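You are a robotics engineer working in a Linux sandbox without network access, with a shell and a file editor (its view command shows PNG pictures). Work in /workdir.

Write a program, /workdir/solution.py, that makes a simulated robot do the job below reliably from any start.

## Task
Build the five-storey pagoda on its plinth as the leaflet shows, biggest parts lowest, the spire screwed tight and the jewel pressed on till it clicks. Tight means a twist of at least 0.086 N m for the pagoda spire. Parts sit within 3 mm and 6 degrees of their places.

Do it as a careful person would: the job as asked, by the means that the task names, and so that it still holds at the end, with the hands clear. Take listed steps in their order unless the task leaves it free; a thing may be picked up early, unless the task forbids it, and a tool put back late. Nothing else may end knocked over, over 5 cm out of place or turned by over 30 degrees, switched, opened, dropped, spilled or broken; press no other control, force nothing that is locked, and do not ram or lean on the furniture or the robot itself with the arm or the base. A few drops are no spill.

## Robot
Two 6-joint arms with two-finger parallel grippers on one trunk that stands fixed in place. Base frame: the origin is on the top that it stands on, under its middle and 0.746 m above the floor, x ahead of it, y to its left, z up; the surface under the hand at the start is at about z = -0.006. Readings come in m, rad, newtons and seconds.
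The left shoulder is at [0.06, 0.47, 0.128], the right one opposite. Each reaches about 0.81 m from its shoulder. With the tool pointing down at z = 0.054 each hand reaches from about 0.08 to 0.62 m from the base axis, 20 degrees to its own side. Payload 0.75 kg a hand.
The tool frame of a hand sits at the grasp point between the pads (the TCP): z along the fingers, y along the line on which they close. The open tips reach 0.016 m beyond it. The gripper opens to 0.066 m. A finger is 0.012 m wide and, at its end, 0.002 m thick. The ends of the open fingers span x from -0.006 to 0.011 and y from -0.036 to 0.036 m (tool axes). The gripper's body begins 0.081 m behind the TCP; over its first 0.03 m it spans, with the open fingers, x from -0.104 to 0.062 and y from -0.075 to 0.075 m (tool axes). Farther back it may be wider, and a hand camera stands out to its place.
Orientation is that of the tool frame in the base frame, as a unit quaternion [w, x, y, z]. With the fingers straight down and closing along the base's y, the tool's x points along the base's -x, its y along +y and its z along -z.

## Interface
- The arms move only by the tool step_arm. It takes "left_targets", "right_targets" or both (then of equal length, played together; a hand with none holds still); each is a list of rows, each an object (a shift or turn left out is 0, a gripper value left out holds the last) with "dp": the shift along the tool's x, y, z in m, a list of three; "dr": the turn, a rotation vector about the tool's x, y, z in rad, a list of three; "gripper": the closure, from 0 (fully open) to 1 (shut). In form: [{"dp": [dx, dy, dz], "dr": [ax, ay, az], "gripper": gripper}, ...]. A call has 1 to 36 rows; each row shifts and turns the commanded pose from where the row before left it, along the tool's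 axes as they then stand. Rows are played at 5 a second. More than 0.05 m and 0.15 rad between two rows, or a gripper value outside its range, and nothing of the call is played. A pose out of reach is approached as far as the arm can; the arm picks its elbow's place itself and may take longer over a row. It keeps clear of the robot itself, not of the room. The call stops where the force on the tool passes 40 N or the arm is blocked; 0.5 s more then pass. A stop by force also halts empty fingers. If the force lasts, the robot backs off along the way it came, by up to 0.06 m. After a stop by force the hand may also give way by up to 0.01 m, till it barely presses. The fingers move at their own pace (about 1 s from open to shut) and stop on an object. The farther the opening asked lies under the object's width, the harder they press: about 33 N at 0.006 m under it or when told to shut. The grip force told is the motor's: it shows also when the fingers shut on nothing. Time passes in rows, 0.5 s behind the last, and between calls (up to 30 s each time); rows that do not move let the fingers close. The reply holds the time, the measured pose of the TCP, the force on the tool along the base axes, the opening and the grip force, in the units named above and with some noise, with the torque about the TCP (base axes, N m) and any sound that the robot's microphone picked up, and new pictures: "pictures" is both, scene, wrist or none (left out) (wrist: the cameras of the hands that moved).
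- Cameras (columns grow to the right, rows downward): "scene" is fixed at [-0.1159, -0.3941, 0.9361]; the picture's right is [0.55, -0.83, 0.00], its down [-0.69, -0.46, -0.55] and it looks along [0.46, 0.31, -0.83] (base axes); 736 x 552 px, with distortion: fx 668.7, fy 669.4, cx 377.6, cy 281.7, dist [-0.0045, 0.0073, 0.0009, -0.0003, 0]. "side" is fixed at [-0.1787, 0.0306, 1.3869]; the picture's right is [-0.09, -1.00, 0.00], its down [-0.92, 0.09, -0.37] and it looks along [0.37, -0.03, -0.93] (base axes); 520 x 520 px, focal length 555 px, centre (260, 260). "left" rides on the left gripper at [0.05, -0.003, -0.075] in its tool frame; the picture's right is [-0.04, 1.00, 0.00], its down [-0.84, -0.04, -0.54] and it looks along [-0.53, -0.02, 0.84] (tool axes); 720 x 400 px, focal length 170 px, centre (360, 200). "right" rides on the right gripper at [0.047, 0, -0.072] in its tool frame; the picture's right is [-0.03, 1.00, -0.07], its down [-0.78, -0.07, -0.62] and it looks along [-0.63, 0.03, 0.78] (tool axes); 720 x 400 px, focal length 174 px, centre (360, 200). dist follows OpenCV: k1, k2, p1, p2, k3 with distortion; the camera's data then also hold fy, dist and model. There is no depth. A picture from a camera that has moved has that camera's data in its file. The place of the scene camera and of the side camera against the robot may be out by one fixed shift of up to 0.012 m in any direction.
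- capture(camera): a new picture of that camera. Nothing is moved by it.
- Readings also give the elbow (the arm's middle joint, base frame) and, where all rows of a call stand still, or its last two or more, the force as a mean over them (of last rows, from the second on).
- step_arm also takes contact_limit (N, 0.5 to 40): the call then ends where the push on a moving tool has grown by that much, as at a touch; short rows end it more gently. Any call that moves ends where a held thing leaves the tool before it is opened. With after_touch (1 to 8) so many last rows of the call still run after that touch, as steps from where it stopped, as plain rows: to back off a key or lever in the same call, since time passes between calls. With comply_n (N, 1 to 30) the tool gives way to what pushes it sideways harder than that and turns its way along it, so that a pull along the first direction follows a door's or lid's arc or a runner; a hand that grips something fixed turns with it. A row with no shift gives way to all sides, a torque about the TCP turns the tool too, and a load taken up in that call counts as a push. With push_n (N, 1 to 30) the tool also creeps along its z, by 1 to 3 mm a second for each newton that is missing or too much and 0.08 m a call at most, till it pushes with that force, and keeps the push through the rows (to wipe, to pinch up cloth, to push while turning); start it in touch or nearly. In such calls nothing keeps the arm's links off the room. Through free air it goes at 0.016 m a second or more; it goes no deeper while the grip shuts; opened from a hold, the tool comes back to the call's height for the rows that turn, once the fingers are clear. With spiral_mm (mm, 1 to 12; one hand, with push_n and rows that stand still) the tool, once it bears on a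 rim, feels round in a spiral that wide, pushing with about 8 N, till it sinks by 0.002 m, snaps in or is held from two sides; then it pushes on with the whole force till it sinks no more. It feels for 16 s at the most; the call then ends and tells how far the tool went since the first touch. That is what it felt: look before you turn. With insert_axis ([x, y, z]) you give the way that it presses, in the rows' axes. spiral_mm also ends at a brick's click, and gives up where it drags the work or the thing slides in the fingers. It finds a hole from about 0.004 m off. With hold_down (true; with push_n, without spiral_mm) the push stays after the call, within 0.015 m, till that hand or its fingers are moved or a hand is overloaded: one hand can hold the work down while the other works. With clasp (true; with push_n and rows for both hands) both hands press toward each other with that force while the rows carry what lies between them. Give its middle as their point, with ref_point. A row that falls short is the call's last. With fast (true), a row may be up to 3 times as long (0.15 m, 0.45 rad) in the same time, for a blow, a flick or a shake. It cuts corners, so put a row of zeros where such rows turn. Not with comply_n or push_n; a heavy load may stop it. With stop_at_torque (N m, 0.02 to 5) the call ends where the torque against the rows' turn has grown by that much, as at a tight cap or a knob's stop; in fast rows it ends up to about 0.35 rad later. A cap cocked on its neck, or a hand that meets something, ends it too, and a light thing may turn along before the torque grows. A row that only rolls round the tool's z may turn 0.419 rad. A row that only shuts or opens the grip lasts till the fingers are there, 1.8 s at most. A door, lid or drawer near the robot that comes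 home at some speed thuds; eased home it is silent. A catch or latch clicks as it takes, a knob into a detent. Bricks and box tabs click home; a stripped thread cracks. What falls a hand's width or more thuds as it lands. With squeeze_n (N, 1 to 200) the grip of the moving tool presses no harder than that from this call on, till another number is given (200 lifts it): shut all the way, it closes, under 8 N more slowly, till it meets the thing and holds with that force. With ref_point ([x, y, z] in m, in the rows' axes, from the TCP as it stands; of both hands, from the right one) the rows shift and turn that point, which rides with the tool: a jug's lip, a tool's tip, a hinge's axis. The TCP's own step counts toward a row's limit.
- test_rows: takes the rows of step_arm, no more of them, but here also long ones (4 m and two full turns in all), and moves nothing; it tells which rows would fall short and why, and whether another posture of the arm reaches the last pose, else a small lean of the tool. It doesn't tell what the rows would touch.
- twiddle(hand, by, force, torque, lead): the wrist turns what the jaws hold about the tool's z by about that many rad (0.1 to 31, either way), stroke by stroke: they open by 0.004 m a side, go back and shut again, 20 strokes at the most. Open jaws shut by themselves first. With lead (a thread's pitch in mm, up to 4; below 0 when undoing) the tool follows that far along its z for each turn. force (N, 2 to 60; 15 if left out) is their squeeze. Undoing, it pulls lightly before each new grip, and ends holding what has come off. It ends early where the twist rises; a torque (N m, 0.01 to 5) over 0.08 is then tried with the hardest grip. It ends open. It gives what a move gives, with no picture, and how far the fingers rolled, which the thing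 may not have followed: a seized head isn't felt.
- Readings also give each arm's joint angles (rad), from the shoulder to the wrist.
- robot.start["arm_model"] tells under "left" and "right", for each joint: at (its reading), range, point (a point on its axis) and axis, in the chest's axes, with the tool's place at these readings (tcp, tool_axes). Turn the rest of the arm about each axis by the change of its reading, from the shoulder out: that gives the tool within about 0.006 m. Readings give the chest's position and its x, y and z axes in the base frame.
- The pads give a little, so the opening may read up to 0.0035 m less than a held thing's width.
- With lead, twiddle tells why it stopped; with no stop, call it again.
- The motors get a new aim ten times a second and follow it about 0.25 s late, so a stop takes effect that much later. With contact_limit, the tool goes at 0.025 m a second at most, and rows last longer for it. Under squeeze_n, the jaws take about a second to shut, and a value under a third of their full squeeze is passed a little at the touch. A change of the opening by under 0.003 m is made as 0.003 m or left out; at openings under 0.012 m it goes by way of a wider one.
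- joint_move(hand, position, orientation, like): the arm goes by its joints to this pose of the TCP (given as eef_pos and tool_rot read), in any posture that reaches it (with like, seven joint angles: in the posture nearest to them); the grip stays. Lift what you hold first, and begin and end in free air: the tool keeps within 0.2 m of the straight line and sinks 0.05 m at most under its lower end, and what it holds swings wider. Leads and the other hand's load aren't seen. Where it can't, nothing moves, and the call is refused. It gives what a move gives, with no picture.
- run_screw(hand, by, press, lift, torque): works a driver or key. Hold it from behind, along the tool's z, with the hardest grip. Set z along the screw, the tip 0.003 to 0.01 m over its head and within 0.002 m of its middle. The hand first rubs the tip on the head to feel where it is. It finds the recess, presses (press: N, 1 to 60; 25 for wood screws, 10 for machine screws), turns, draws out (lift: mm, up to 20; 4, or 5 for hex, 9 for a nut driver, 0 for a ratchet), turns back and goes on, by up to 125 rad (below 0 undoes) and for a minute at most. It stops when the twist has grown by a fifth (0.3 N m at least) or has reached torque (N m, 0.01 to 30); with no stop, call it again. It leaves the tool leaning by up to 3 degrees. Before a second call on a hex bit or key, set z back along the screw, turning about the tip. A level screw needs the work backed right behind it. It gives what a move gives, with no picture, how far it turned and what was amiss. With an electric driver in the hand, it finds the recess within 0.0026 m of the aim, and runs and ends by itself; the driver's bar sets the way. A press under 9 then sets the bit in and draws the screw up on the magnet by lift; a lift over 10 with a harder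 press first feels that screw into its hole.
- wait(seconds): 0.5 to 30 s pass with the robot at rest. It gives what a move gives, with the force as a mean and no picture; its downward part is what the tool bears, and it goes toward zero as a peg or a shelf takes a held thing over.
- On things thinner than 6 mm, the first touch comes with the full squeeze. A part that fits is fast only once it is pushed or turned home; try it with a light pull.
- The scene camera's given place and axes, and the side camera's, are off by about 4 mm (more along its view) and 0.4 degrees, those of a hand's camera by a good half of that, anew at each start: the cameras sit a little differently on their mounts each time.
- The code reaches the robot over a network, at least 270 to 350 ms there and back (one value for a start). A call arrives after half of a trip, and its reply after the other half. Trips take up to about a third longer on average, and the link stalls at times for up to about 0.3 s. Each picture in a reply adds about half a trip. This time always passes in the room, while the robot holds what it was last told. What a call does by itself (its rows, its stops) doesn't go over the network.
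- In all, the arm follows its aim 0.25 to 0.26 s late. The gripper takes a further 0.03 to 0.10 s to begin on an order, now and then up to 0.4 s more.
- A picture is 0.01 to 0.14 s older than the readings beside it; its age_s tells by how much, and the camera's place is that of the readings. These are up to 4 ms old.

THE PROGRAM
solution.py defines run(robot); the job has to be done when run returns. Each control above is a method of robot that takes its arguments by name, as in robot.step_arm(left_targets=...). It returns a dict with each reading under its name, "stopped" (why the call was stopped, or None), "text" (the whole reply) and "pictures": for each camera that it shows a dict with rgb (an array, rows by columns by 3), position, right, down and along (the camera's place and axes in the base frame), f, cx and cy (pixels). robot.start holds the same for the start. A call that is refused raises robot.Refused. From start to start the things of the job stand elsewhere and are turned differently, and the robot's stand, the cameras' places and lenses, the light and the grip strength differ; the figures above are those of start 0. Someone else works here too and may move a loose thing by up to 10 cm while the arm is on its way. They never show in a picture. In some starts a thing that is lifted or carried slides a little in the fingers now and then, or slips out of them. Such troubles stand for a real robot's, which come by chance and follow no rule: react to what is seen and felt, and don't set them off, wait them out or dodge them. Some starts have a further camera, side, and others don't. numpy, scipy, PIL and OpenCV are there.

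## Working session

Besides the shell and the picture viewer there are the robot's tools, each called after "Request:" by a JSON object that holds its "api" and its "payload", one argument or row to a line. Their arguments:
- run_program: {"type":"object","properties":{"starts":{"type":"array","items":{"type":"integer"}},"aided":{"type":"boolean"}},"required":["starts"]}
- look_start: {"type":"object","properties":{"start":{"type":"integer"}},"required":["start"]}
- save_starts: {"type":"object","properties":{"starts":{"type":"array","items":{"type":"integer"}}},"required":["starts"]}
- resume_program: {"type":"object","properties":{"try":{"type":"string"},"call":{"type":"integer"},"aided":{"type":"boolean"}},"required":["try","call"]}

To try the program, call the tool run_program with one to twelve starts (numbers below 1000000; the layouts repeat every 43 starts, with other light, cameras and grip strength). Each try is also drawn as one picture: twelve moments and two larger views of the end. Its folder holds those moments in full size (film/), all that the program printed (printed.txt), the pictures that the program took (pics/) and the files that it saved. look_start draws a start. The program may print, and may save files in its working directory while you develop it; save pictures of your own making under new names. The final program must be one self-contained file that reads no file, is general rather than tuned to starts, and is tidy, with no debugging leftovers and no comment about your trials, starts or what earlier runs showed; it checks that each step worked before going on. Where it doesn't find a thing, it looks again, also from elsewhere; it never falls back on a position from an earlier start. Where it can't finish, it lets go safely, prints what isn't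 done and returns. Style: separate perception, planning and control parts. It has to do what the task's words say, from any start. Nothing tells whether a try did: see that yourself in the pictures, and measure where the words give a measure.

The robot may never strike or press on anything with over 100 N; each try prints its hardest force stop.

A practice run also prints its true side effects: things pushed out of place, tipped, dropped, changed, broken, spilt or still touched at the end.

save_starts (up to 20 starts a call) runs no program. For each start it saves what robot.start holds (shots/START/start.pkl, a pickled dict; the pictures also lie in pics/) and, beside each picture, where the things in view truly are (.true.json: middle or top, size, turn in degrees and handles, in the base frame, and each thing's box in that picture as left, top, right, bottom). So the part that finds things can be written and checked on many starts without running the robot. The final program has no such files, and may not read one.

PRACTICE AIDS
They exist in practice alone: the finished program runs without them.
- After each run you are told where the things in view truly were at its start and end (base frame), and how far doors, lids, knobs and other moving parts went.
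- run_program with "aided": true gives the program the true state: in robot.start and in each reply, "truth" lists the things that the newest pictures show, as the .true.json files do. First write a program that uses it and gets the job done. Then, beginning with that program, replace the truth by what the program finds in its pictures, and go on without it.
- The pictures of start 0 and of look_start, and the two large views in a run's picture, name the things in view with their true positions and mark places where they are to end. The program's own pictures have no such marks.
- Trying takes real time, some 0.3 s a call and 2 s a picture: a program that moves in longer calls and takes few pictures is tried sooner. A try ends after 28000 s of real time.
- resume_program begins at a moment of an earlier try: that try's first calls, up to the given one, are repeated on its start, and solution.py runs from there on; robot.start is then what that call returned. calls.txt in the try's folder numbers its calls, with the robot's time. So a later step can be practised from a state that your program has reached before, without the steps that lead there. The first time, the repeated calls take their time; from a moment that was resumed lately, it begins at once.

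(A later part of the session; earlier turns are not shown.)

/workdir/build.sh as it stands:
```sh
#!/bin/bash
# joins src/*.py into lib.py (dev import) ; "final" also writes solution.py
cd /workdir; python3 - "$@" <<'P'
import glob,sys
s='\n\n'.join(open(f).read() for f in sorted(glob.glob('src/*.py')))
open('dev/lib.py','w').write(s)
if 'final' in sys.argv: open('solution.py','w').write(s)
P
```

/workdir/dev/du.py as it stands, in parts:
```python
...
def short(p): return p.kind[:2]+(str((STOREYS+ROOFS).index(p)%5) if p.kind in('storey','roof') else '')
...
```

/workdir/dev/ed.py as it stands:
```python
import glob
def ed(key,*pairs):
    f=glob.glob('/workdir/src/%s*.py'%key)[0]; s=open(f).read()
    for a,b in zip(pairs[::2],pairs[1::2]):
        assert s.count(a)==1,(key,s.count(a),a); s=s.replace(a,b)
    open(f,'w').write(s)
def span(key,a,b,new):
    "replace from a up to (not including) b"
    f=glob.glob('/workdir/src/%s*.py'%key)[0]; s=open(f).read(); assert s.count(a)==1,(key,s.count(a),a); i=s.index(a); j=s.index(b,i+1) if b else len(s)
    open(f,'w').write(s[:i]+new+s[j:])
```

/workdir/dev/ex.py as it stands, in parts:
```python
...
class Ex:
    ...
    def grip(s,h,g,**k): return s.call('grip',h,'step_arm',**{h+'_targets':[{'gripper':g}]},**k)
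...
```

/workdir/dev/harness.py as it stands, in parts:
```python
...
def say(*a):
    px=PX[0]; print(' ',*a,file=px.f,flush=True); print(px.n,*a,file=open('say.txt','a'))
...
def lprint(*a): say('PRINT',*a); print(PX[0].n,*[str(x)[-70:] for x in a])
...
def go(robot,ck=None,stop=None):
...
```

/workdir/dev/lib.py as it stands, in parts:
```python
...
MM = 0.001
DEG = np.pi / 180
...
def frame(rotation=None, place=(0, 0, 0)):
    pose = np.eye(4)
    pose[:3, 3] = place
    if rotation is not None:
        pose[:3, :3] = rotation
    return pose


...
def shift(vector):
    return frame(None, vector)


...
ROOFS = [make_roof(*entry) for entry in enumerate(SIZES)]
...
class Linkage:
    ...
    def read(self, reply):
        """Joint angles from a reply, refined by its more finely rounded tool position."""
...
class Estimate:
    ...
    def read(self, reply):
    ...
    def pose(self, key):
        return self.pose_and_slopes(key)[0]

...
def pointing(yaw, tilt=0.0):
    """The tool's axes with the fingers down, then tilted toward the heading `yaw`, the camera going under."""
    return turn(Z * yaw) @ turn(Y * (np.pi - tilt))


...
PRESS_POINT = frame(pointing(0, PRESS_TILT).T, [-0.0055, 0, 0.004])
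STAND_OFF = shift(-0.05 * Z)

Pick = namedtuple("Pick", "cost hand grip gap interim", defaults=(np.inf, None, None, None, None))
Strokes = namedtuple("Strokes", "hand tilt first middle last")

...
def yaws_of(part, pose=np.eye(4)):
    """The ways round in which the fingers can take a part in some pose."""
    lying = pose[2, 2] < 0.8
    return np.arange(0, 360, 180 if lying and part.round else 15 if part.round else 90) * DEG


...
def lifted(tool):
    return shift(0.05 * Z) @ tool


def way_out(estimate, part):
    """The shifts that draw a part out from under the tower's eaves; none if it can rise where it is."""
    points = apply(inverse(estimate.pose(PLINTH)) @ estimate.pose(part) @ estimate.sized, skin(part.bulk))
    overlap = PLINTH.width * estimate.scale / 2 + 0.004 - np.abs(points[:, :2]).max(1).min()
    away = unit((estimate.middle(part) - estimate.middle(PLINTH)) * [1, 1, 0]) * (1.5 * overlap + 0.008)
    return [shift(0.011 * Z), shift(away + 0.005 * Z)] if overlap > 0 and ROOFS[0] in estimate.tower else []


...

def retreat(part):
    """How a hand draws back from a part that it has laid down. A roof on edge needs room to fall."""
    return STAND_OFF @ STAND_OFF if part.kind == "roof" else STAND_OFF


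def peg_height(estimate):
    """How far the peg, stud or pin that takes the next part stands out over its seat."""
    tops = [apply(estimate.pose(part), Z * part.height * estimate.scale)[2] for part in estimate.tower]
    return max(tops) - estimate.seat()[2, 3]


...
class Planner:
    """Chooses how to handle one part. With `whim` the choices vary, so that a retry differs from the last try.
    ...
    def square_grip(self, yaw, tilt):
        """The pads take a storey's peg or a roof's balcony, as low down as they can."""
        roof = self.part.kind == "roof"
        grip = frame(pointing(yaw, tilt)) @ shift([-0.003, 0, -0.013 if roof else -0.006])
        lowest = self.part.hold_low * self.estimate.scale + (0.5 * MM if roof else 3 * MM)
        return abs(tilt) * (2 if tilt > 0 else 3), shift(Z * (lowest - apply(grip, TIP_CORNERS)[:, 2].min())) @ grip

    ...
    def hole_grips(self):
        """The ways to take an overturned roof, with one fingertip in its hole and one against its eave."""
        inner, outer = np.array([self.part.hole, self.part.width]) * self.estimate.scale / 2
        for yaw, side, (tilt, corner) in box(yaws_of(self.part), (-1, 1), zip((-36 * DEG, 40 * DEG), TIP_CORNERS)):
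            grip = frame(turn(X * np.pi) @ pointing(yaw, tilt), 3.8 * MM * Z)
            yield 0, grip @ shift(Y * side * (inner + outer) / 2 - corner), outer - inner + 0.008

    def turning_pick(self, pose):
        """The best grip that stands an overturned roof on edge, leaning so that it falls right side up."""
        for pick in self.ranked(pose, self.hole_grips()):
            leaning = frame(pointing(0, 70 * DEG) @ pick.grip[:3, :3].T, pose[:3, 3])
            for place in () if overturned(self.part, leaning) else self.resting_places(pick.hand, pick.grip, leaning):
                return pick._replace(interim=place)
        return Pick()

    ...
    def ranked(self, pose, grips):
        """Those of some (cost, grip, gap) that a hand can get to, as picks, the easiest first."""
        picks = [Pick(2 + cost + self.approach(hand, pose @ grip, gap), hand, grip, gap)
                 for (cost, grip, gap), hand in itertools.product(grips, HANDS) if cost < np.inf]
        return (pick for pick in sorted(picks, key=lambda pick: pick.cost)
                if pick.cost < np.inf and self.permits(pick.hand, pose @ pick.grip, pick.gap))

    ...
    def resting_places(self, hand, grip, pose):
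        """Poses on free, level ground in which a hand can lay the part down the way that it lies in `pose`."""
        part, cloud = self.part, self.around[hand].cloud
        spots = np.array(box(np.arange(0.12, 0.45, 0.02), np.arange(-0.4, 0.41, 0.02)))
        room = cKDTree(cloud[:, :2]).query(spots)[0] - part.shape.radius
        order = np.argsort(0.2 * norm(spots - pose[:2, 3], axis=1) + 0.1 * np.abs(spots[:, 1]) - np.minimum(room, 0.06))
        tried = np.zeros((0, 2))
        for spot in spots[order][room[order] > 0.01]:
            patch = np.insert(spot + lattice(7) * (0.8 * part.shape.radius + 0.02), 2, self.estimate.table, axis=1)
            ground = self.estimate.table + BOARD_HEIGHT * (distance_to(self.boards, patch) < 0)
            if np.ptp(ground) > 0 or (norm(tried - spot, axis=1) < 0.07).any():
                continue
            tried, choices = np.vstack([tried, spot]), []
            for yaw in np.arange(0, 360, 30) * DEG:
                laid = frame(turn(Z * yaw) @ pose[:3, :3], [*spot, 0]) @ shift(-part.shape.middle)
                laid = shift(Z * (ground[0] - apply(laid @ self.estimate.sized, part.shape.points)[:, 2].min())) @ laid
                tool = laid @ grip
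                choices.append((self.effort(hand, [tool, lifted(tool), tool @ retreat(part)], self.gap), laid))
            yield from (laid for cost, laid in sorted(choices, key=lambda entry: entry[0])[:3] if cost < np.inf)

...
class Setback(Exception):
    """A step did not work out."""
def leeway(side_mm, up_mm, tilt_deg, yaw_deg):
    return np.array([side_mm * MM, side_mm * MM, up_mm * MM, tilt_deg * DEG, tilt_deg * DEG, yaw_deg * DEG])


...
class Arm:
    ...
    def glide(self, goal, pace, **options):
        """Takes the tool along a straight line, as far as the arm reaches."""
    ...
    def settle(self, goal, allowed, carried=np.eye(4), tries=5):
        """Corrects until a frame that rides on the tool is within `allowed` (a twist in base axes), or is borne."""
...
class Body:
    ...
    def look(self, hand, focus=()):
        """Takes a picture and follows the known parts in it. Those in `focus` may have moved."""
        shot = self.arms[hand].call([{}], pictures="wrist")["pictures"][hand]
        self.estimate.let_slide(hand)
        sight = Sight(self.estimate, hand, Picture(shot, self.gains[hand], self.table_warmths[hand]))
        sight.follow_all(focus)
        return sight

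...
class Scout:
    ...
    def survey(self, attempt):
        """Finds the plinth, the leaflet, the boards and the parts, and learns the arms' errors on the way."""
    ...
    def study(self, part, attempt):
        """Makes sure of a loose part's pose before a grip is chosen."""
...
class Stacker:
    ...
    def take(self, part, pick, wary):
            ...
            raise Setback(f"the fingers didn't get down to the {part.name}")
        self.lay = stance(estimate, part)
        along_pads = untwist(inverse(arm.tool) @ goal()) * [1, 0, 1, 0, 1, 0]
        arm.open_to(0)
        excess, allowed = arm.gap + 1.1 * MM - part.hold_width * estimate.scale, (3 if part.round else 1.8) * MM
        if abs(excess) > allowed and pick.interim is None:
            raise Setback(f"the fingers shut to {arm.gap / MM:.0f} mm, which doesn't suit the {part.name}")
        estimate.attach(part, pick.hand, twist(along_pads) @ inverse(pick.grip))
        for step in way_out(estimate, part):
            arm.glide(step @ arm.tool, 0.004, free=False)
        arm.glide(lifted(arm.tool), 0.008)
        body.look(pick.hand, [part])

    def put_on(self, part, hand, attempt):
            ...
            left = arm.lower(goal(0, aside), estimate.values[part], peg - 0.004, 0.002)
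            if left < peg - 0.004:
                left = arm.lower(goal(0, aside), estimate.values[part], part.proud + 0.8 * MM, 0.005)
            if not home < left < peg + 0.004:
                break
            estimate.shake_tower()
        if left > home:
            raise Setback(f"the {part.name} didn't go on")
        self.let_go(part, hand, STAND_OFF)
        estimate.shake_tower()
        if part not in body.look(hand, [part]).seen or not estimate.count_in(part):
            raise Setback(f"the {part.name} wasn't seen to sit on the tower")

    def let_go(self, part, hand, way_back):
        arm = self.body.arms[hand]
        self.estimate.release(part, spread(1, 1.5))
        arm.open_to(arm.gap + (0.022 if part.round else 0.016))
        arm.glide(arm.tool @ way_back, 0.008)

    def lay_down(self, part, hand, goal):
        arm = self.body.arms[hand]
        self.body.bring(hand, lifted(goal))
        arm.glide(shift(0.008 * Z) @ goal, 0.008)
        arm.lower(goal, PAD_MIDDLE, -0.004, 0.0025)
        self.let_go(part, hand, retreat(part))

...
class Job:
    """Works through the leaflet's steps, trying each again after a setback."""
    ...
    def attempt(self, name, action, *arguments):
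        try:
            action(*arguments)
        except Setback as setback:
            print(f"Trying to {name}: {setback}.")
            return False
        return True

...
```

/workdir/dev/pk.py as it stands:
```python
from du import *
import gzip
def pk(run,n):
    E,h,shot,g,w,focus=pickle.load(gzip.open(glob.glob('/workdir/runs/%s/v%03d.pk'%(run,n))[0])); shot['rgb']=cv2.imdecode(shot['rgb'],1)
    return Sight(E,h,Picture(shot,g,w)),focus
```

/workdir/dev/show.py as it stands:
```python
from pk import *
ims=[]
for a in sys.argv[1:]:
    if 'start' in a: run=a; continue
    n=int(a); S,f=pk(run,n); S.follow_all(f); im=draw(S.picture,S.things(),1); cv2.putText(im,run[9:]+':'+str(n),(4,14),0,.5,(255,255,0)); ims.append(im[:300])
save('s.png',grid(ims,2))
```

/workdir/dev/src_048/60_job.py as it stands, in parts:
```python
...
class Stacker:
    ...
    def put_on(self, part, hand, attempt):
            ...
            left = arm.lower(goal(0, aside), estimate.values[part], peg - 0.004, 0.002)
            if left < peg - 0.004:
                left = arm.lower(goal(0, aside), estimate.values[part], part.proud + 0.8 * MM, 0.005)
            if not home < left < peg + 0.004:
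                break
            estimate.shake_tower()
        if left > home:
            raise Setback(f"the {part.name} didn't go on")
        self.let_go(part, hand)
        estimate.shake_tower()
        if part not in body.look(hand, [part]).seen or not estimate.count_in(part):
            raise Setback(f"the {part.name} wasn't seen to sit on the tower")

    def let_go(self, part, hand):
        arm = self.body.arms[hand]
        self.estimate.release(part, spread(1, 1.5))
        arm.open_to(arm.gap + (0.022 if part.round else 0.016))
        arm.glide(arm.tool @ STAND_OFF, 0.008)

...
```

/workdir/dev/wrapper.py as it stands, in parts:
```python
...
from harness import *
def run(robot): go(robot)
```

Request:
{"api": "resume_program", "payload": {
  "try": "048_start401",
  "call": 377,
  "aided": true
}}

```text
start 401: the program ran to its end; ended at 1105 s after 108 calls; force stops 0; side effects: none; picture: runs/051_start401/film.png
truly, at the start (base frame, m): pagoda plinth middle [0.287, 0.112, 0.014], turned -74.0 degrees; biggest pagoda storey middle [0.181, -0.176, 0.031], turned 12.0 degrees; biggest pagoda roof middle [0.409, 0.409, 0.017], turned 3.0 degrees; big pagoda storey middle [0.263, -0.293, 0.031], turned 64.0 degrees; big pagoda roof middle [0.273, 0.292, 0.017], turned -10.0 degrees; medium pagoda storey middle [0.245, -0.089, 0.031], turned 0.0 degrees; medium pagoda roof middle [0.277, 0.418, 0.017], turned 174.0 degrees; small pagoda storey middle [0.325, -0.089, 0.031], turned 127.0 degrees; small pagoda roof middle [0.393, 0.281, 0.017], turned 175.0 degrees; smallest pagoda storey middle [0.259, -0.183, 0.032], turned 78.0 degrees; smallest pagoda roof middle [0.41, -0.094, 0.016], turned 82.0 degrees; pagoda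 spire middle [0.412, -0.284, 0.015], turned 105.0 degrees; spire jewel middle [0.152, -0.271, 0.006], turned -52.0 degrees; storey board middle [0.334, -0.162, 0.007], turned -90.0 degrees; pagoda leaflet middle [0.584, 0.062, 0.132], turned -93.0 degrees; roof board middle [0.34, 0.358, 0.004], turned -95.0 degrees
truly, at the end (base frame, m): pagoda plinth middle [0.287, 0.112, 0.014], turned -74.0 degrees; biggest pagoda roof middle [0.287, 0.112, 0.057], turned -73.0 degrees; big pagoda roof middle [0.287, 0.112, 0.096], turned -74.0 degrees; medium pagoda roof middle [0.287, 0.112, 0.136], turned 107.0 degrees; small pagoda storey middle [0.287, 0.112, 0.169], turned 107.0 degrees; small pagoda roof middle [0.287, 0.112, 0.175], turned 17.0 degrees; smallest pagoda storey middle [0.262, -0.205, 0.032], turned 78.0 degrees; smallest pagoda roof middle [0.412, -0.116, 0.016], turned 83.0 degrees; pagoda spire middle [0.415, -0.306, 0.015], turned 105.0 degrees; spire jewel middle [0.152, -0.271, 0.006], turned -52.0 degrees; roof board middle [0.34, 0.358, 0.004], turned -95.0 degrees; pagoda leaflet middle [0.584, 0.062, 0.132], turned -93.0 degrees; storey board middle [0.336, -0.185, 0.007], turned -90.0 degrees
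403 g to put the small roof on: the small roof slipped out of the fingers.
485 calls 5 min cpu 16 s 221 MB
```

```bash
cd /workdir && awk '$1>=393 && $1<=462' runs/051_start401/say.txt | grep -v search | cut -c1-150; awk '$1>=397 && $1<=404' runs/051_start401/trace.txt | cut -c1-190; cd dev; python3 show.py 051_start401 $(grep held ../runs/051_start401/say.txt | head -2 | cut -d' ' -f1)
```

```text
393 look r ro3:10/1 ro4:8/2 | ro3[-0.5 -1.9  1. ] 173/173
397 settle [ 0.2 -0.3 -0.5  3.3  4.4 -8.7] b -2.2
402 look r ro3:10/0 pl:8/3 | ro3[-0.2 -1.4  1.7] 173/173
402 held [-0.8 -0.   0.4 -5.9 23.8  1.9] gap 1.3
403 PRINT Trying to put the small roof on: the small roof slipped out of the fingers.
403 STEP free the hands t 880.0
405 STEP put the small roof on 1 t 884.0
408 look r ro2:9/1 ro1:10/0 st3:9/0 | st3[-0.3 -2.8  0.2] 0/0
410 look r ro2:9/2 st3:9/0 | st3[-0.3 -2.8  0.2] 0/0
412 look r ro0:6/2 pl:9/1 st3:7/1 |  UNSEEN
414 look r ro1:10/0 ro0:9/0 pl:10/1 |
416 look r pl:9/1 ro2:6/5 ro4:8/1 st3:6/0 |  UNSEEN
418 look r ro3:8/2 ro4:9/1 st4:8/0 | ro3[-0.2 -3.6 -0.4] 180/180
418 pick (np.float64(2.9), 'right', 144, 47, array([ 0.11, -0.12,  0.05]))
421 look r ro3:10/8 | ro3[ 0.3 -3.8  0.1] 180/180
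424 settle [ 1.   0.3  0.7  3.4 -0.6  5. ] b -2.3
425 look r ro3:10/3 | ro3[ 0.3 -3.8  0.3] 180/180
427 settle [-0.1  0.2  0.4  1.4  3.2  0.9] b -2.4
430 look r ro3:9/7 ro4:8/4 st4:8/2 | ro3[ 0.7 -2.9  1.5] 179/180
430 held [  1.5  -0.2  -1.4   1.4 -18.7   0.8] gap 1.6
438 lower [  1.3  -1.3   1.6  -4.9   8.6 -11.2] b 7.3
440 STEP put the small roof on 2 t 990.0
443 look r ro2:10/1 st3:9/1 | st3[ 0.  -2.8  0.5] 0/0
445 look r ro2:9/1 ro1:10/0 st3:9/0 | st3[ 0.  -2.8  0.5] 0/0
447 look r  |  UNSEEN
449 look r ro3:9/2 ro0:6/1 ro1:7/2 ro4:7/0 st4:8/1 st3:7/0 | ro3[ 0.2 -3.  -0.3] 0/0
449 pick (np.float64(2.2), 'left', 15, 51, False)
454 look l ro3:9/2 | ro3[ 0.2 -2.7 -0.6] 0/0
456 settle [ 0.5  0.2  1.7 -7.   8.7  4.6] b -2.1
457 look l ro3:9/0 | ro3[ 0.1 -2.6 -0.4] 0/0
458 settle [ 0.3 -0.7  0.3 -1.3 -1.6 -3.9] b -0.2
461 look l ro3:9/1 | ro3[-0.4 -2.1 -0.6] 1/1
461 held [-1.5 -0.2 -0.5  3.1 -3.4  6.3] gap -1.3
397 [0.0+0.8] 859.4 step r 2 {} [0.2913, 0.0077, 0.0405] [-0.2, -1.4, -0.7] [0.06, -0.05, -0.07] 0.047 0.1 {}
398 [0.0+1.6] 861.2 step r 1 {} [0.2918, 0.0085, 0.0409] [-1.0, -0.3, 0.1] [-0.02, 0.09, 0.06] 0.0368 33.4 {}
399 [0.0+1.9] 863.2 step r 6 {} [0.2919, 0.0082, 0.045] [-0.2, -0.1, -2.9] [0.04, -0.07, -0.04] 0.0368 33.1 {}
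400 [0.0+9.5] 869.5 step r 27 {} [0.2967, -0.0324, 0.0457] [2.4, 4.7, -2.0] [0.08, -0.03, 0.13] 0.0368 32.6 {}
401 [0.0+4.3] 873.2 step r 14 {} [0.2945, -0.0329, 0.0898] [0.3, 0.5, -2.6] [0.05, -0.02, -0.11] 0.0368 32.6 {}
402 [0.0+1.5] 874.2 step r 1 {'pictures': 'wrist'} [0.2946, -0.0329, 0.0898] [0.4, -0.8, -2.0] [0.07, -0.03, -0.06] 0.0368 32.6 {}
403 [1.2+6.2] 880.0 step r 36 {} [0.2177, -0.0905, 0.2348] [0.4, -0.4, -0.1] [0.03, -0.01, -0.01] 0.0 11.8 {'stopped': 'stopped in row 20 (right hand): the held thing left the tool; the comm
404 [0.1+1.0] 881.4 step r 1 {} [0.2178, -0.0907, 0.2346] [0.5, -0.7, 0.0] [-0.04, -0.01, 0.03] 0.0159 0.0 {}
```

View /workdir/view/s.png

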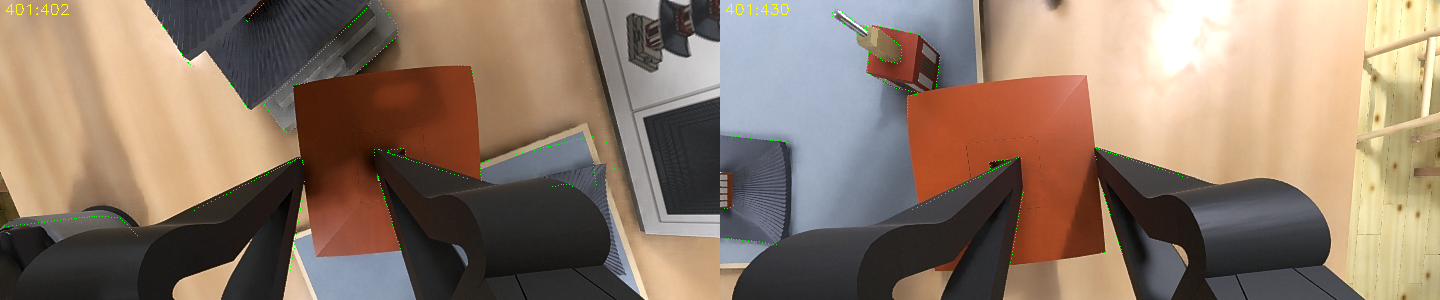

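```bash
cd /workdir && python3 - <<'P'
import sys; sys.path.insert(0,'dev')
from ed import *
ed('45','[shift(0.011 * Z), shift(away + 0.005 * Z)]','[shift(0.012 * Z), shift(away + 0.016 * Z)]',
'pointing(yaw, tilt), 3.8 * MM * Z)','pointing(yaw, tilt), (2 * MM + 0.16 * self.part.hole) * Z)')
ed('60','''        for step in way_out(estimate, part):
            arm.glide(step @ arm.tool, 0.004, free=False)
        arm.glide(lifted(arm.tool), 0.008)
        body.look(pick.hand, [part])
''','''        self.lift(part, pick.hand)

    def lift(self, part, hand):
        arm = self.body.arms[hand]
        for stop in [step @ arm.tool for step in way_out(self.estimate, part)]:
            arm.glide(stop, 0.004)
            arm.settle(stop, leeway(3, 2.5, 3, 3), tries=2)
        arm.glide(lifted(arm.tool), 0.008)
        self.body.look(hand, [part])
''')
P
./build.sh; ls runs/048_start402/*.ck | head -3; cat > solution.py <<'P'
import sys; sys.path.insert(0,'/workdir/dev')
from harness import *
def work(job):
    st,E=job.stacker,job.body.estimate
    for part in ROOFS[4],ROOFS[0]:
        def flip():
            job.scout.study(part,0); P=Planner(E,part); pose=E.pose(part)
            for pick in P.ranked(pose,[(0,P.square_grip(y,-38*DEG)[1],P.gap) for y in yaws_of(part)]):
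                lean=frame(pointing(0,70*DEG)@pick.grip[:3,:3].T,pose[:3,3])
                for place in P.resting_places(pick.hand,pick.grip,lean):
                    pick=pick._replace(interim=place); st.take(part,pick,False); st.lay_down(part,pick.hand,place@pick.grip); return
            say('no flip')
        def right(k):
            job.scout.study(part,k); lprint(short(part),'up' if E.pose(part)[2,2]>0 else 'DOWN')
            if E.pose(part)[2,2]>0: done.append(1); return
            pick=Planner(E,part,k,functools.partial(job.body.permits,spare=.004)).pick()
            if pick.hand is None: raise Setback('no pick')
            st.take(part,pick,k<2); st.lay_down(part,pick.hand,pick.interim@pick.grip)
        if not job.attempt('flip',flip): job.attempt('free',st.free_hands)
        done=[]
        for k in range(1,5):
            if not done and not job.attempt('right',right,k): job.attempt('free',st.free_hands)
Job.work=work
def run(robot): go(robot,ck='048_start402/c042')
P
```

```text
runs/048_start402/c000.ck
runs/048_start402/c042.ck
runs/048_start402/c073.ck
```

Request:
{"api": "resume_program", "payload": {
  "try": "048_start402",
  "call": 42,
  "aided": true
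}}

```text
start 402: the program ran to its end; ended at 204 s after 17 calls; force stops 0; side effects: pagoda roof is still touched; picture: runs/052_start402/film.png
truly, at the start (base frame, m): pagoda plinth middle [0.277, -0.063, 0.01], turned 121.0 degrees; biggest pagoda storey middle [0.446, -0.386, 0.031], turned -53.0 degrees; biggest pagoda roof middle [0.297, 0.307, 0.012], turned 120.0 degrees; big pagoda storey middle [0.435, -0.295, 0.027], turned -84.0 degrees; big pagoda roof middle [0.176, 0.119, 0.012], turned 106.0 degrees; medium pagoda storey middle [0.255, -0.235, 0.027], turned 79.0 degrees; medium pagoda roof middle [0.308, 0.149, 0.012], turned -76.0 degrees; small pagoda storey middle [0.282, -0.338, 0.027], turned -97.0 degrees; small pagoda roof middle [-0.006, 0.203, 0.004], turned -168.0 degrees; smallest pagoda storey middle [0.361, -0.289, 0.028], turned 16.0 degrees; smallest pagoda roof middle [0.382, -0.199, 0.012], turned -107.0 degrees; pagoda spire middle [0.352, -0.401, 0.011], turned 123.0 degrees; spire jewel middle [0.289, -0.443, 0.009], turned 129.0 degrees; pagoda leaflet middle [0.552, 0.055, 0.127], turned -75.0 degrees; roof board middle [0.23, 0.206, -0.001], turned -78.0 degrees; storey board middle [0.371, -0.292, 0.002], turned -78.0 degrees
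truly, at the end (base frame, m): pagoda plinth middle [0.277, -0.063, 0.01], turned 121.0 degrees; biggest pagoda storey middle [0.446, -0.386, 0.031], turned -53.0 degrees; biggest pagoda roof middle [0.297, 0.307, 0.012], turned 120.0 degrees; big pagoda storey middle [0.435, -0.295, 0.027], turned -84.0 degrees; big pagoda roof middle [0.176, 0.119, 0.012], turned 106.0 degrees; medium pagoda storey middle [0.255, -0.235, 0.027], turned 79.0 degrees; medium pagoda roof middle [0.308, 0.149, 0.012], turned -76.0 degrees; small pagoda storey middle [0.282, -0.338, 0.027], turned -97.0 degrees; small pagoda roof middle [-0.006, 0.203, 0.004], turned -168.0 degrees; smallest pagoda storey middle [0.361, -0.289, 0.028], turned 16.0 degrees; smallest pagoda roof middle [0.38, -0.2, 0.059], turned -107.0 degrees; pagoda spire middle [0.352, -0.401, 0.011], turned 123.0 degrees; spire jewel middle [0.289, -0.443, 0.009], turned 129.0 degrees; storey board middle [0.371, -0.292, 0.002], turned -78.0 degrees; pagoda leaflet middle [0.552, 0.055, 0.127], turned -75.0 degrees; roof board middle [0.23, 0.206, -0.001], turned -78.0 degrees
e); st.lay_down(part,pick.hand,place@pick.grip); return
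                                       ~~~~~~~^^^^^^^^^^^^^^^^^
  File "/workdir/dev/harness.py", line 15, in g
    if after: after(s,r,*a,**k)
              ~~~~~^^^^^^^^^^^^
TypeError: <lambda>() takes 4 positional arguments but 5 were given

59 calls 1 min cpu 3 s 181 MB
```

```bash
cd /workdir && sed -i 's/st.take(part,pick,False)/st.take(part,pick,wary=False)/; s/st.take(part,pick,k<2)/st.take(part,pick,wary=k<2)/' solution.py && cp solution.py dev/fliptest.py
```

```text
(no output)
```

Request:
{"api": "resume_program", "payload": {
  "try": "048_start402",
  "call": 42,
  "aided": true
}}

```text
start 402: the program ran to its end; ended at 643 s after 170 calls; force stops 0; side effects: none; picture: runs/053_start402/film.png
truly, at the start (base frame, m): pagoda plinth middle [0.277, -0.063, 0.01], turned 121.0 degrees; biggest pagoda storey middle [0.446, -0.386, 0.031], turned -53.0 degrees; biggest pagoda roof middle [0.297, 0.307, 0.012], turned 120.0 degrees; big pagoda storey middle [0.435, -0.295, 0.027], turned -84.0 degrees; big pagoda roof middle [0.176, 0.119, 0.012], turned 106.0 degrees; medium pagoda storey middle [0.255, -0.235, 0.027], turned 79.0 degrees; medium pagoda roof middle [0.308, 0.149, 0.012], turned -76.0 degrees; small pagoda storey middle [0.282, -0.338, 0.027], turned -97.0 degrees; small pagoda roof middle [-0.006, 0.203, 0.004], turned -168.0 degrees; smallest pagoda storey middle [0.361, -0.289, 0.028], turned 16.0 degrees; smallest pagoda roof middle [0.382, -0.199, 0.012], turned -107.0 degrees; pagoda spire middle [0.352, -0.401, 0.011], turned 123.0 degrees; spire jewel middle [0.289, -0.443, 0.009], turned 129.0 degrees; pagoda leaflet middle [0.552, 0.055, 0.127], turned -75.0 degrees; roof board middle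 [0.23, 0.206, -0.001], turned -78.0 degrees; storey board middle [0.371, -0.292, 0.002], turned -78.0 degrees
truly, at the end (base frame, m): pagoda plinth middle [0.277, -0.063, 0.01], turned 121.0 degrees; biggest pagoda storey middle [0.446, -0.386, 0.031], turned -53.0 degrees; biggest pagoda roof middle [0.408, 0.419, 0.004], turned 147.0 degrees; big pagoda storey middle [0.435, -0.295, 0.027], turned -84.0 degrees; big pagoda roof middle [0.176, 0.119, 0.012], turned 106.0 degrees; medium pagoda storey middle [0.255, -0.235, 0.027], turned 79.0 degrees; medium pagoda roof middle [0.308, 0.149, 0.012], turned -76.0 degrees; small pagoda storey middle [0.282, -0.338, 0.027], turned -97.0 degrees; small pagoda roof middle [-0.006, 0.203, 0.004], turned -168.0 degrees; smallest pagoda storey middle [0.361, -0.289, 0.028], turned 16.0 degrees; smallest pagoda roof middle [0.082, -0.158, 0.004], turned 92.0 degrees; pagoda spire middle [0.352, -0.401, 0.011], turned 123.0 degrees; spire jewel middle [0.289, -0.443, 0.009], turned 129.0 degrees; roof board middle [0.23, 0.206, -0.001], turned -78.0 degrees; storey board middle [0.371, -0.292, 0.002], turned -78.0 degrees; pagoda leaflet middle [0.552, 0.055, 0.127], turned -75.0 degrees
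74 ro4 DOWN
104 ro4 DOWN
130 ro4 DOWN
155 ro4 DOWN
212 ro0 up
212 calls 7 min cpu 16 s 213 MB
```

```bash
cd /workdir && grep -v "search\|look" runs/053_start402/say.txt | awk '$1>=74 && $1<=180' | grep -v settle | cut -c1-130; awk '$1>=92 && $1<=101' runs/053_start402/trace.txt | cut -c1-130; cd dev; python3 show.py 053_start402 $(grep held ../runs/053_start402/say.txt | sed -n 2p | cut -d' ' -f1) 102
```

```text
74 PRINT ro4 DOWN
74 pick (np.float64(2.9), 'right', 144, 45, array([ 0.11, -0.18,  0.04]))
89 held [ 0.2  0.1 -1.  -6.5 -2.4  4.6] gap 8.0
97 lower [-0.9  0.2  4.1  3.9  6.2 -4. ] b 1.9
99 STEP right 2 t 315.7
104 PRINT ro4 DOWN
104 pick (np.float64(3.0), 'right', 144, 45, array([ 0.11, -0.18,  0.04]))
115 held [ 0.1  0.3 -0.8 -4.1 -6.5  0.9] gap 8.0
123 lower [-0.2 -0.5  4.3  1.  13.5 -7.1] b 1.8
125 STEP right 3 t 390.4
130 PRINT ro4 DOWN
130 pick (np.float64(3.2), 'right', 144, 45, array([ 0.11, -0.16,  0.04]))
140 held [-0.1  0.2 -0.9 -4.4 -7.3 -4.2] gap 8.0
148 lower [ 0.2 -0.   4.2 -3.8 -1.9 -6.1] b 4.3
150 STEP right 4 t 468.4
155 PRINT ro4 DOWN
155 pick (np.float64(2.8), 'right', 144, 45, array([ 0.11, -0.16,  0.04]))
166 held [-0.1  0.  -0.8 -0.7 -8.7  7.2] gap 8.0
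92 [0.0+3.5] 302.6 step r 10 {} [0.0921, -0.1421, 0.0489] [-0.1, 0.8, 1.2] [0.0, -0.08, -0.07] 0.0352 23.2 {}
93 [0.0+1.8] 303.8 step r 2 {} [0.0923, -0.1421, 0.0457] [-0.8, 0.2, 1.5] [0.02, -0.07, -0.06] 0.0352 23.2 {}
94 [0.0+1.4] 305.1 step r 2 {} [0.0924, -0.1425, 0.0426] [0.6, -0.2, 1.4] [0.02, -0.11, -0.09] 0.0352 23.2 {}
95 [0.0+1.4] 306.4 step r 2 {} [0.0924, -0.1423, 0.0401] [-1.8, -0.5, 1.5] [-0.04, -0.07, -0.09] 0.0352 23.2 {}
96 [0.0+1.4] 307.6 step r 2 {} [0.0925, -0.1424, 0.037] [-0.9, -0.3, 0.5] [-0.01, -0.07, -0.07] 0.0352 23.3 {}
97 [0.0+1.3] 308.8 step r 2 {} [0.0928, -0.1423, 0.0357] [-1.4, -0.8, 3.4] [-0.09, -0.06, -0.1] 0.0352 22.8 {}
98 [0.0+1.4] 310.2 step r 1 {} [0.0921, -0.1415, 0.0349] [-0.9, -0.1, 0.6] [-0.02, -0.08, -0.05] 0.0512 0.0 {}
99 [0.0+5.2] 315.7 step r 23 {} [-0.0007, -0.142, 0.0697] [2.2, -2.6, 1.0] [0.03, 0.03, 0.08] 0.0512 0.1 {}
100 [0.3+5.1] 323.9 step r 36 {} [0.1159, -0.2013, 0.11] [0.5, 2.4, 0.4] [-0.12, -0.01, 0.02] 0.0512 0.0 {}
101 [0.0+1.5] 325.7 step r 5 {} [0.1271, -0.2023, 0.1224] [1.9, 2.6, 1.0] [-0.1, 0.01, -0.01] 0.0512 0.1 {}
```

View /workdir/view/s.png

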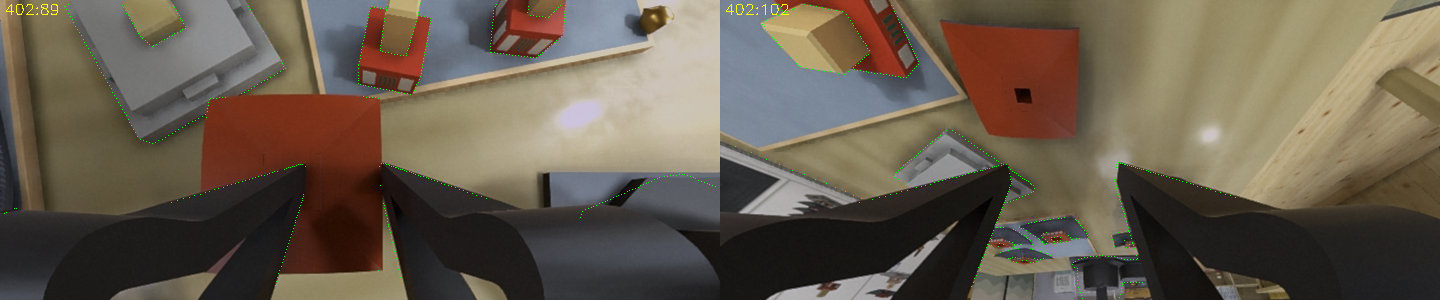

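```bash
cd /workdir && grep -v "search\|look\|settle" runs/053_start402/say.txt | awk '$1>=176' | cut -c1-130; python3 - <<'P'
import sys; sys.path.insert(0,'dev')
from ed import *
span('45','def retreat(part):','def peg_height(','''def retreat(part, pose):
    """How a hand draws back from a part that it leaves in some pose."""
    return SHEDDING if part.kind == "roof" and abs(pose[2, 2]) < 0.5 else STAND_OFF


''')
ed('45','''STAND_OFF = shift(-0.05 * Z)
''','''STAND_OFF = shift(-0.05 * Z)
UPENDING = pointing(0, 70 * DEG)  # stands a roof on edge
SHEDDING = frame(UPENDING.T) @ frame(pointing(0, 35 * DEG), -0.1 * X)  # backs off and lets it slide off the fingers
''','frame(pointing(0, 70 * DEG) @ pick.grip','frame(UPENDING @ pick.grip','tool @ retreat(part)]','tool @ retreat(part, laid)]')
ed('60','self.let_go(part, hand, STAND_OFF)','self.let_go(part, hand)','self.let_go(part, hand, retreat(part))','self.let_go(part, hand)','def let_go(self, part, hand, way_back)','def let_go(self, part, hand)','arm.tool @ way_back','arm.tool @ retreat(part, self.estimate.pose(part))')
P
./build.sh; sed -i 's/for part in ROOFS\[4\],ROOFS\[0\]:/for part in ROOFS[4],ROOFS[4],ROOFS[4],ROOFS[0],ROOFS[1]:/' solution.py; sed -i 's/^Job.work=work/Job.work=work\nlr=lib.retreat\nlib.retreat=lambda p,T: STAND_OFF if T[2,2]<0 else lr(p,T)/' solution.py; cp solution.py dev/fliptest.py
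```

```text
182 lower [ 0.1 -0.7  2.3 -6.8  3.3  1.1] b -1.8
184 STEP flip t 553.3
201 held [-0.2  0.1  0.8  1.1  2.5 -2.6] gap -1.0
206 lower [ -0.6   0.   -6.9 -19.7  -7.6   5.1] b 7.9
208 STEP right 1 t 628.4
212 PRINT ro0 up
```

Request:
{"api": "resume_program", "payload": {
  "try": "048_start402",
  "call": 42,
  "aided": true
}}

```text
start 402: the program ran to its end; ended at 522 s after 113 calls; force stops 0; side effects: none; picture: runs/054_start402/film.png
truly, at the start (base frame, m): pagoda plinth middle [0.277, -0.063, 0.01], turned 121.0 degrees; biggest pagoda storey middle [0.446, -0.386, 0.031], turned -53.0 degrees; biggest pagoda roof middle [0.297, 0.307, 0.012], turned 120.0 degrees; big pagoda storey middle [0.435, -0.295, 0.027], turned -84.0 degrees; big pagoda roof middle [0.176, 0.119, 0.012], turned 106.0 degrees; medium pagoda storey middle [0.255, -0.235, 0.027], turned 79.0 degrees; medium pagoda roof middle [0.308, 0.149, 0.012], turned -76.0 degrees; small pagoda storey middle [0.282, -0.338, 0.027], turned -97.0 degrees; small pagoda roof middle [-0.006, 0.203, 0.004], turned -168.0 degrees; smallest pagoda storey middle [0.361, -0.289, 0.028], turned 16.0 degrees; smallest pagoda roof middle [0.382, -0.199, 0.012], turned -107.0 degrees; pagoda spire middle [0.352, -0.401, 0.011], turned 123.0 degrees; spire jewel middle [0.289, -0.443, 0.009], turned 129.0 degrees; pagoda leaflet middle [0.552, 0.055, 0.127], turned -75.0 degrees; roof board middle [0.23, 0.206, -0.001], turned -78.0 degrees; storey board middle [0.371, -0.292, 0.002], turned -78.0 degrees
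truly, at the end (base frame, m): pagoda plinth middle [0.277, -0.063, 0.01], turned 121.0 degrees; biggest pagoda storey middle [0.446, -0.386, 0.031], turned -53.0 degrees; biggest pagoda roof middle [0.409, 0.419, 0.004], turned 147.0 degrees; big pagoda storey middle [0.435, -0.295, 0.027], turned -84.0 degrees; big pagoda roof middle [0.176, 0.119, 0.012], turned 106.0 degrees; medium pagoda storey middle [0.255, -0.235, 0.027], turned 79.0 degrees; medium pagoda roof middle [0.308, 0.149, 0.012], turned -76.0 degrees; small pagoda storey middle [0.282, -0.338, 0.027], turned -97.0 degrees; small pagoda roof middle [-0.006, 0.203, 0.004], turned -168.0 degrees; smallest pagoda storey middle [0.361, -0.289, 0.028], turned 16.0 degrees; smallest pagoda roof middle [0.093, -0.178, 0.004], turned 2.0 degrees; pagoda spire middle [0.352, -0.401, 0.011], turned 123.0 degrees; spire jewel middle [0.289, -0.443, 0.009], turned 129.0 degrees; roof board middle [0.23, 0.206, -0.001], turned -78.0 degrees; storey board middle [0.371, -0.292, 0.002], turned -78.0 degrees; pagoda leaflet middle [0.552, 0.055, 0.127], turned -75.0 degrees
74 ro4 DOWN
101 ro4 up
110 ro4 up
118 ro4 up
146 ro0 up
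155 ro1 up
155 calls 5 min cpu 15 s 211 MB
```

```bash
cd /workdir && python3 - <<'P'
s=open('solution.py').read()
s=s.replace("for part in ROOFS[4],ROOFS[4],ROOFS[4],ROOFS[0],ROOFS[1]:","job.scout.survey(0)\n    for part in ROOFS[4],ROOFS[0],ROOFS[2]:")
s=s.replace("pointing(0,70*DEG)@pick","pointing(0,(78-2*ROOFS.index(part))*DEG)@pick")
s=s.replace("go(robot,ck='048_start402/c042')","go(robot)")
open('solution.py','w').write(s); open('dev/fliptest.py','w').write(s)
P
```

```text
(no output)
```

Request:
{"api": "run_program", "payload": {
  "starts": [403,405,407,410],
  "aided": true
}}

```text
start 403: the program ran to its end; ended at 527 s after 161 calls; force stops 0; side effects: none; picture: runs/055_start403/film.png
truly, at the start (base frame, m): pagoda plinth middle [0.283, -0.034, 0.012], turned 93.0 degrees; biggest pagoda storey middle [0.236, -0.305, 0.033], turned -125.0 degrees; biggest pagoda roof middle [0.424, 0.311, 0.014], turned 75.0 degrees; big pagoda storey middle [0.312, -0.376, 0.029], turned 175.0 degrees; big pagoda roof middle [0.415, 0.164, 0.014], turned 85.0 degrees; medium pagoda storey middle [0.231, -0.214, 0.029], turned -91.0 degrees; medium pagoda roof middle [0.272, 0.197, 0.014], turned -93.0 degrees; small pagoda storey middle [0.286, -0.188, 0.029], turned 23.0 degrees; small pagoda roof middle [0.185, 0.294, 0.011], turned 56.0 degrees; smallest pagoda storey middle [0.298, -0.253, 0.031], turned -153.0 degrees; smallest pagoda roof middle [0.403, -0.194, 0.014], turned -169.0 degrees; pagoda spire middle [0.385, -0.392, 0.013], turned 93.0 degrees; spire jewel middle [0.166, -0.362, 0.003], turned 136.0 degrees; storey board middle [0.325, -0.278, 0.005], turned -94.0 degrees; roof board middle [0.358, 0.254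, 0.0], turned -97.0 degrees
truly, at the end (base frame, m): pagoda plinth middle [0.283, -0.034, 0.012], turned 93.0 degrees; biggest pagoda storey middle [0.236, -0.305, 0.033], turned -125.0 degrees; biggest pagoda roof middle [0.424, 0.311, 0.014], turned 75.0 degrees; big pagoda storey middle [0.312, -0.376, 0.029], turned 175.0 degrees; big pagoda roof middle [0.415, 0.164, 0.014], turned 85.0 degrees; medium pagoda storey middle [0.231, -0.214, 0.029], turned -91.0 degrees; medium pagoda roof middle [0.437, -0.037, 0.006], turned -91.0 degrees; small pagoda storey middle [0.286, -0.188, 0.029], turned 23.0 degrees; small pagoda roof middle [0.185, 0.294, 0.011], turned 56.0 degrees; smallest pagoda storey middle [0.298, -0.253, 0.031], turned -153.0 degrees; smallest pagoda roof middle [0.135, 0.086, 0.006], turned -121.0 degrees; pagoda spire middle [0.385, -0.392, 0.013], turned 93.0 degrees; spire jewel middle [0.166, -0.362, 0.003], turned 136.0 degrees; pagoda leaflet middle [0.62, -0.005, 0.129], turned -96.0 degrees; roof board middle [0.358, 0.254, 0.001], turned -97.0 degrees; storey board middle [0.325, -0.278, 0.005], turned -94.0 degrees
63 ro4 DOWN
88 ro4 up
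96 ro0 up
132 ro2 DOWN
161 ro2 up
161 calls 8 min cpu 32 s 250 MB

start 405: the program ran to its end; ended at 245 s after 60 calls; force stops 0; side effects: none; picture: runs/055_start405/film.png
truly, at the start (base frame, m): pagoda plinth middle [0.255, 0.043, 0.012], turned -18.0 degrees; biggest pagoda storey middle [0.174, -0.172, 0.029], turned 25.0 degrees; biggest pagoda roof middle [0.433, 0.227, 0.014], turned -95.0 degrees; big pagoda storey middle [0.401, -0.251, 0.028], turned 31.0 degrees; big pagoda roof middle [0.481, 0.405, 0.014], turned 37.0 degrees; medium pagoda storey middle [0.255, -0.091, 0.028], turned 81.0 degrees; medium pagoda roof middle [0.304, 0.244, 0.014], turned -104.0 degrees; small pagoda storey middle [0.314, -0.135, 0.028], turned -91.0 degrees; small pagoda roof middle [0.336, 0.373, 0.014], turned -5.0 degrees; smallest pagoda storey middle [0.311, -0.234, 0.03], turned -41.0 degrees; smallest pagoda roof middle [0.394, -0.151, 0.014], turned -93.0 degrees; pagoda spire middle [0.323, -0.29, 0.039], turned 44.0 degrees; spire jewel middle [0.144, -0.299, 0.004], turned 137.0 degrees; storey board middle [0.322, -0.2, 0.005], turned -92.0 degrees; pagoda leaflet middle [0.619, -0.048, 0.13], turned -99.0 degrees; roof board middle [0.393, 0.312, 0.001], turned -100.0 degrees
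truly, at the end (base frame, m): pagoda plinth middle [0.255, 0.043, 0.012], turned -18.0 degrees; biggest pagoda storey middle [0.174, -0.172, 0.029], turned 25.0 degrees; biggest pagoda roof middle [0.433, 0.227, 0.014], turned -95.0 degrees; big pagoda storey middle [0.401, -0.251, 0.028], turned 31.0 degrees; big pagoda roof middle [0.481, 0.405, 0.014], turned 37.0 degrees; medium pagoda storey middle [0.255, -0.091, 0.028], turned 81.0 degrees; medium pagoda roof middle [0.304, 0.244, 0.014], turned -104.0 degrees; small pagoda storey middle [0.314, -0.135, 0.028], turned -91.0 degrees; small pagoda roof middle [0.336, 0.373, 0.014], turned -5.0 degrees; smallest pagoda storey middle [0.311, -0.234, 0.03], turned -41.0 degrees; smallest pagoda roof middle [0.394, -0.151, 0.014], turned -93.0 degrees; pagoda spire middle [0.323, -0.29, 0.039], turned 44.0 degrees; spire jewel middle [0.144, -0.299, 0.004], turned 137.0 degrees; roof board middle [0.393, 0.312, 0.001], turned -100.0 degrees; storey board middle [0.322, -0.2, 0.005], turned -92.0 degrees
43 ro4 up
52 ro0 up
60 ro2 up
60 calls 4 min cpu 27 s 251 MB

start 407: the program ran to its end; ended at 569 s after 175 calls; force stops 0; side effects: none; picture: runs/055_start407/film.png
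truly, at the start (base frame, m): pagoda plinth middle [0.383, 0.018, 0.008], turned 75.0 degrees; biggest pagoda storey middle [0.434, -0.285, 0.029], turned 53.0 degrees; biggest pagoda roof middle [0.319, 0.209, 0.01], turned 84.0 degrees; big pagoda storey middle [0.303, -0.118, 0.025], turned -106.0 degrees; big pagoda roof middle [0.454, 0.324, 0.01], turned -163.0 degrees; medium pagoda storey middle [0.201, -0.104, 0.022], turned -52.0 degrees; medium pagoda roof middle [0.427, -0.135, 0.01], turned 83.0 degrees; small pagoda storey middle [0.344, -0.289, 0.025], turned 5.0 degrees; small pagoda roof middle [0.466, 0.172, 0.01], turned 1.0 degrees; smallest pagoda storey middle [0.346, -0.203, 0.027], turned -150.0 degrees; smallest pagoda roof middle [0.307, 0.344, 0.01], turned 111.0 degrees; pagoda spire middle [0.314, -0.374, 0.002], turned 133.0 degrees; spire jewel middle [0.245, -0.326, 0.007], turned 130.0 degrees; pagoda leaflet middle [0.631, -0.034, 0.125], turned -98.0 degrees; storey board middle [0.338, -0.207, 0.0], turned -98.0 degrees; roof board middle [0.394, 0.265, -0.004], turned -98.0 degrees
truly, at the end (base frame, m): pagoda plinth middle [0.383, 0.018, 0.008], turned 75.0 degrees; biggest pagoda storey middle [0.434, -0.285, 0.029], turned 53.0 degrees; biggest pagoda roof middle [0.179, 0.325, 0.006], turned -59.0 degrees; big pagoda storey middle [0.303, -0.118, 0.025], turned -106.0 degrees; big pagoda roof middle [0.454, 0.324, 0.01], turned -163.0 degrees; medium pagoda storey middle [0.201, -0.104, 0.022], turned -52.0 degrees; medium pagoda roof middle [0.427, -0.135, 0.01], turned 83.0 degrees; small pagoda storey middle [0.344, -0.289, 0.025], turned 5.0 degrees; small pagoda roof middle [0.466, 0.172, 0.01], turned 1.0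 degrees; smallest pagoda storey middle [0.346, -0.203, 0.027], turned -150.0 degrees; smallest pagoda roof middle [0.154, 0.157, 0.002], turned -174.0 degrees; pagoda spire middle [0.314, -0.374, 0.002], turned 133.0 degrees; spire jewel middle [0.245, -0.326, 0.007], turned 130.0 degrees; storey board middle [0.338, -0.207, 0.0], turned -98.0 degrees; pagoda leaflet middle [0.631, -0.034, 0.125], turned -98.0 degrees; roof board middle [0.394, 0.265, -0.004], turned -98.0 degrees
70 ro4 DOWN
100 ro4 up
137 ro0 DOWN
166 ro0 up
175 ro2 up
175 calls 9 min cpu 44 s 241 MB

start 410: the program ran to its end; ended at 558 s after 167 calls; force stops 0; side effects: none; picture: runs/055_start410/film.png
truly, at the start (base frame, m): pagoda plinth middle [0.187, 0.065, 0.006], turned 79.0 degrees; biggest pagoda storey middle [0.13, -0.201, 0.027], turned -78.0 degrees; biggest pagoda roof middle [0.274, 0.231, 0.008], turned 74.0 degrees; big pagoda storey middle [0.3, -0.345, 0.023], turned 160.0 degrees; big pagoda roof middle [0.439, 0.325, 0.008], turned 86.0 degrees; medium pagoda storey middle [0.173, -0.098, 0.023], turned -25.0 degrees; medium pagoda roof middle [0.41, 0.189, 0.008], turned -21.0 degrees; small pagoda storey middle [0.245, -0.066, 0.023], turned 52.0 degrees; small pagoda roof middle [0.338, -0.168, 0.008], turned 66.0 degrees; smallest pagoda storey middle [0.199, -0.225, 0.024], turned -170.0 degrees; smallest pagoda roof middle [0.307, 0.373, 0.008], turned -119.0 degrees; pagoda spire middle [0.195, -0.361, -0.001], turned -147.0 degrees; spire jewel middle [0.152, -0.329, -0.003], turned 92.0 degrees; pagoda leaflet middle [0.574, -0.046, 0.123], turned -101.0 degrees; storey board middle [0.257, -0.199, -0.002], turned -115.0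 degrees; roof board middle [0.361, 0.287, -0.005], turned -106.0 degrees
truly, at the end (base frame, m): pagoda plinth middle [0.187, 0.065, 0.006], turned 79.0 degrees; biggest pagoda storey middle [0.13, -0.201, 0.027], turned -78.0 degrees; biggest pagoda roof middle [0.274, 0.231, 0.008], turned 74.0 degrees; big pagoda storey middle [0.3, -0.345, 0.023], turned 160.0 degrees; big pagoda roof middle [0.439, 0.325, 0.008], turned 86.0 degrees; medium pagoda storey middle [0.148, -0.101, 0.021], turned -34.0 degrees; medium pagoda roof middle [0.363, -0.001, 0.0], turned -88.0 degrees; small pagoda storey middle [0.223, -0.08, 0.023], turned 64.0 degrees; small pagoda roof middle [0.338, -0.173, 0.008], turned 70.0 degrees; smallest pagoda storey middle [0.199, -0.225, 0.024], turned -170.0 degrees; smallest pagoda roof middle [0.102, 0.266, 0.0], turned 32.0 degrees; pagoda spire middle [0.195, -0.361, -0.001], turned -147.0 degrees; spire jewel middle [0.152, -0.329, -0.003], turned 92.0 degrees; pagoda leaflet middle [0.574, -0.046, 0.123], turned -101.0 degrees; storey board middle [0.257, -0.199, -0.002], turned -115.0 degrees; roof board middle [0.361, 0.287, -0.005], turned -106.0 degrees
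79 ro4 DOWN
105 ro4 up
113 ro0 up
128 Trying to flip: the medium roof slipped out of the fingers.
141 ro2 DOWN
167 ro2 up
167 calls 9 min cpu 49 s 250 MB
```

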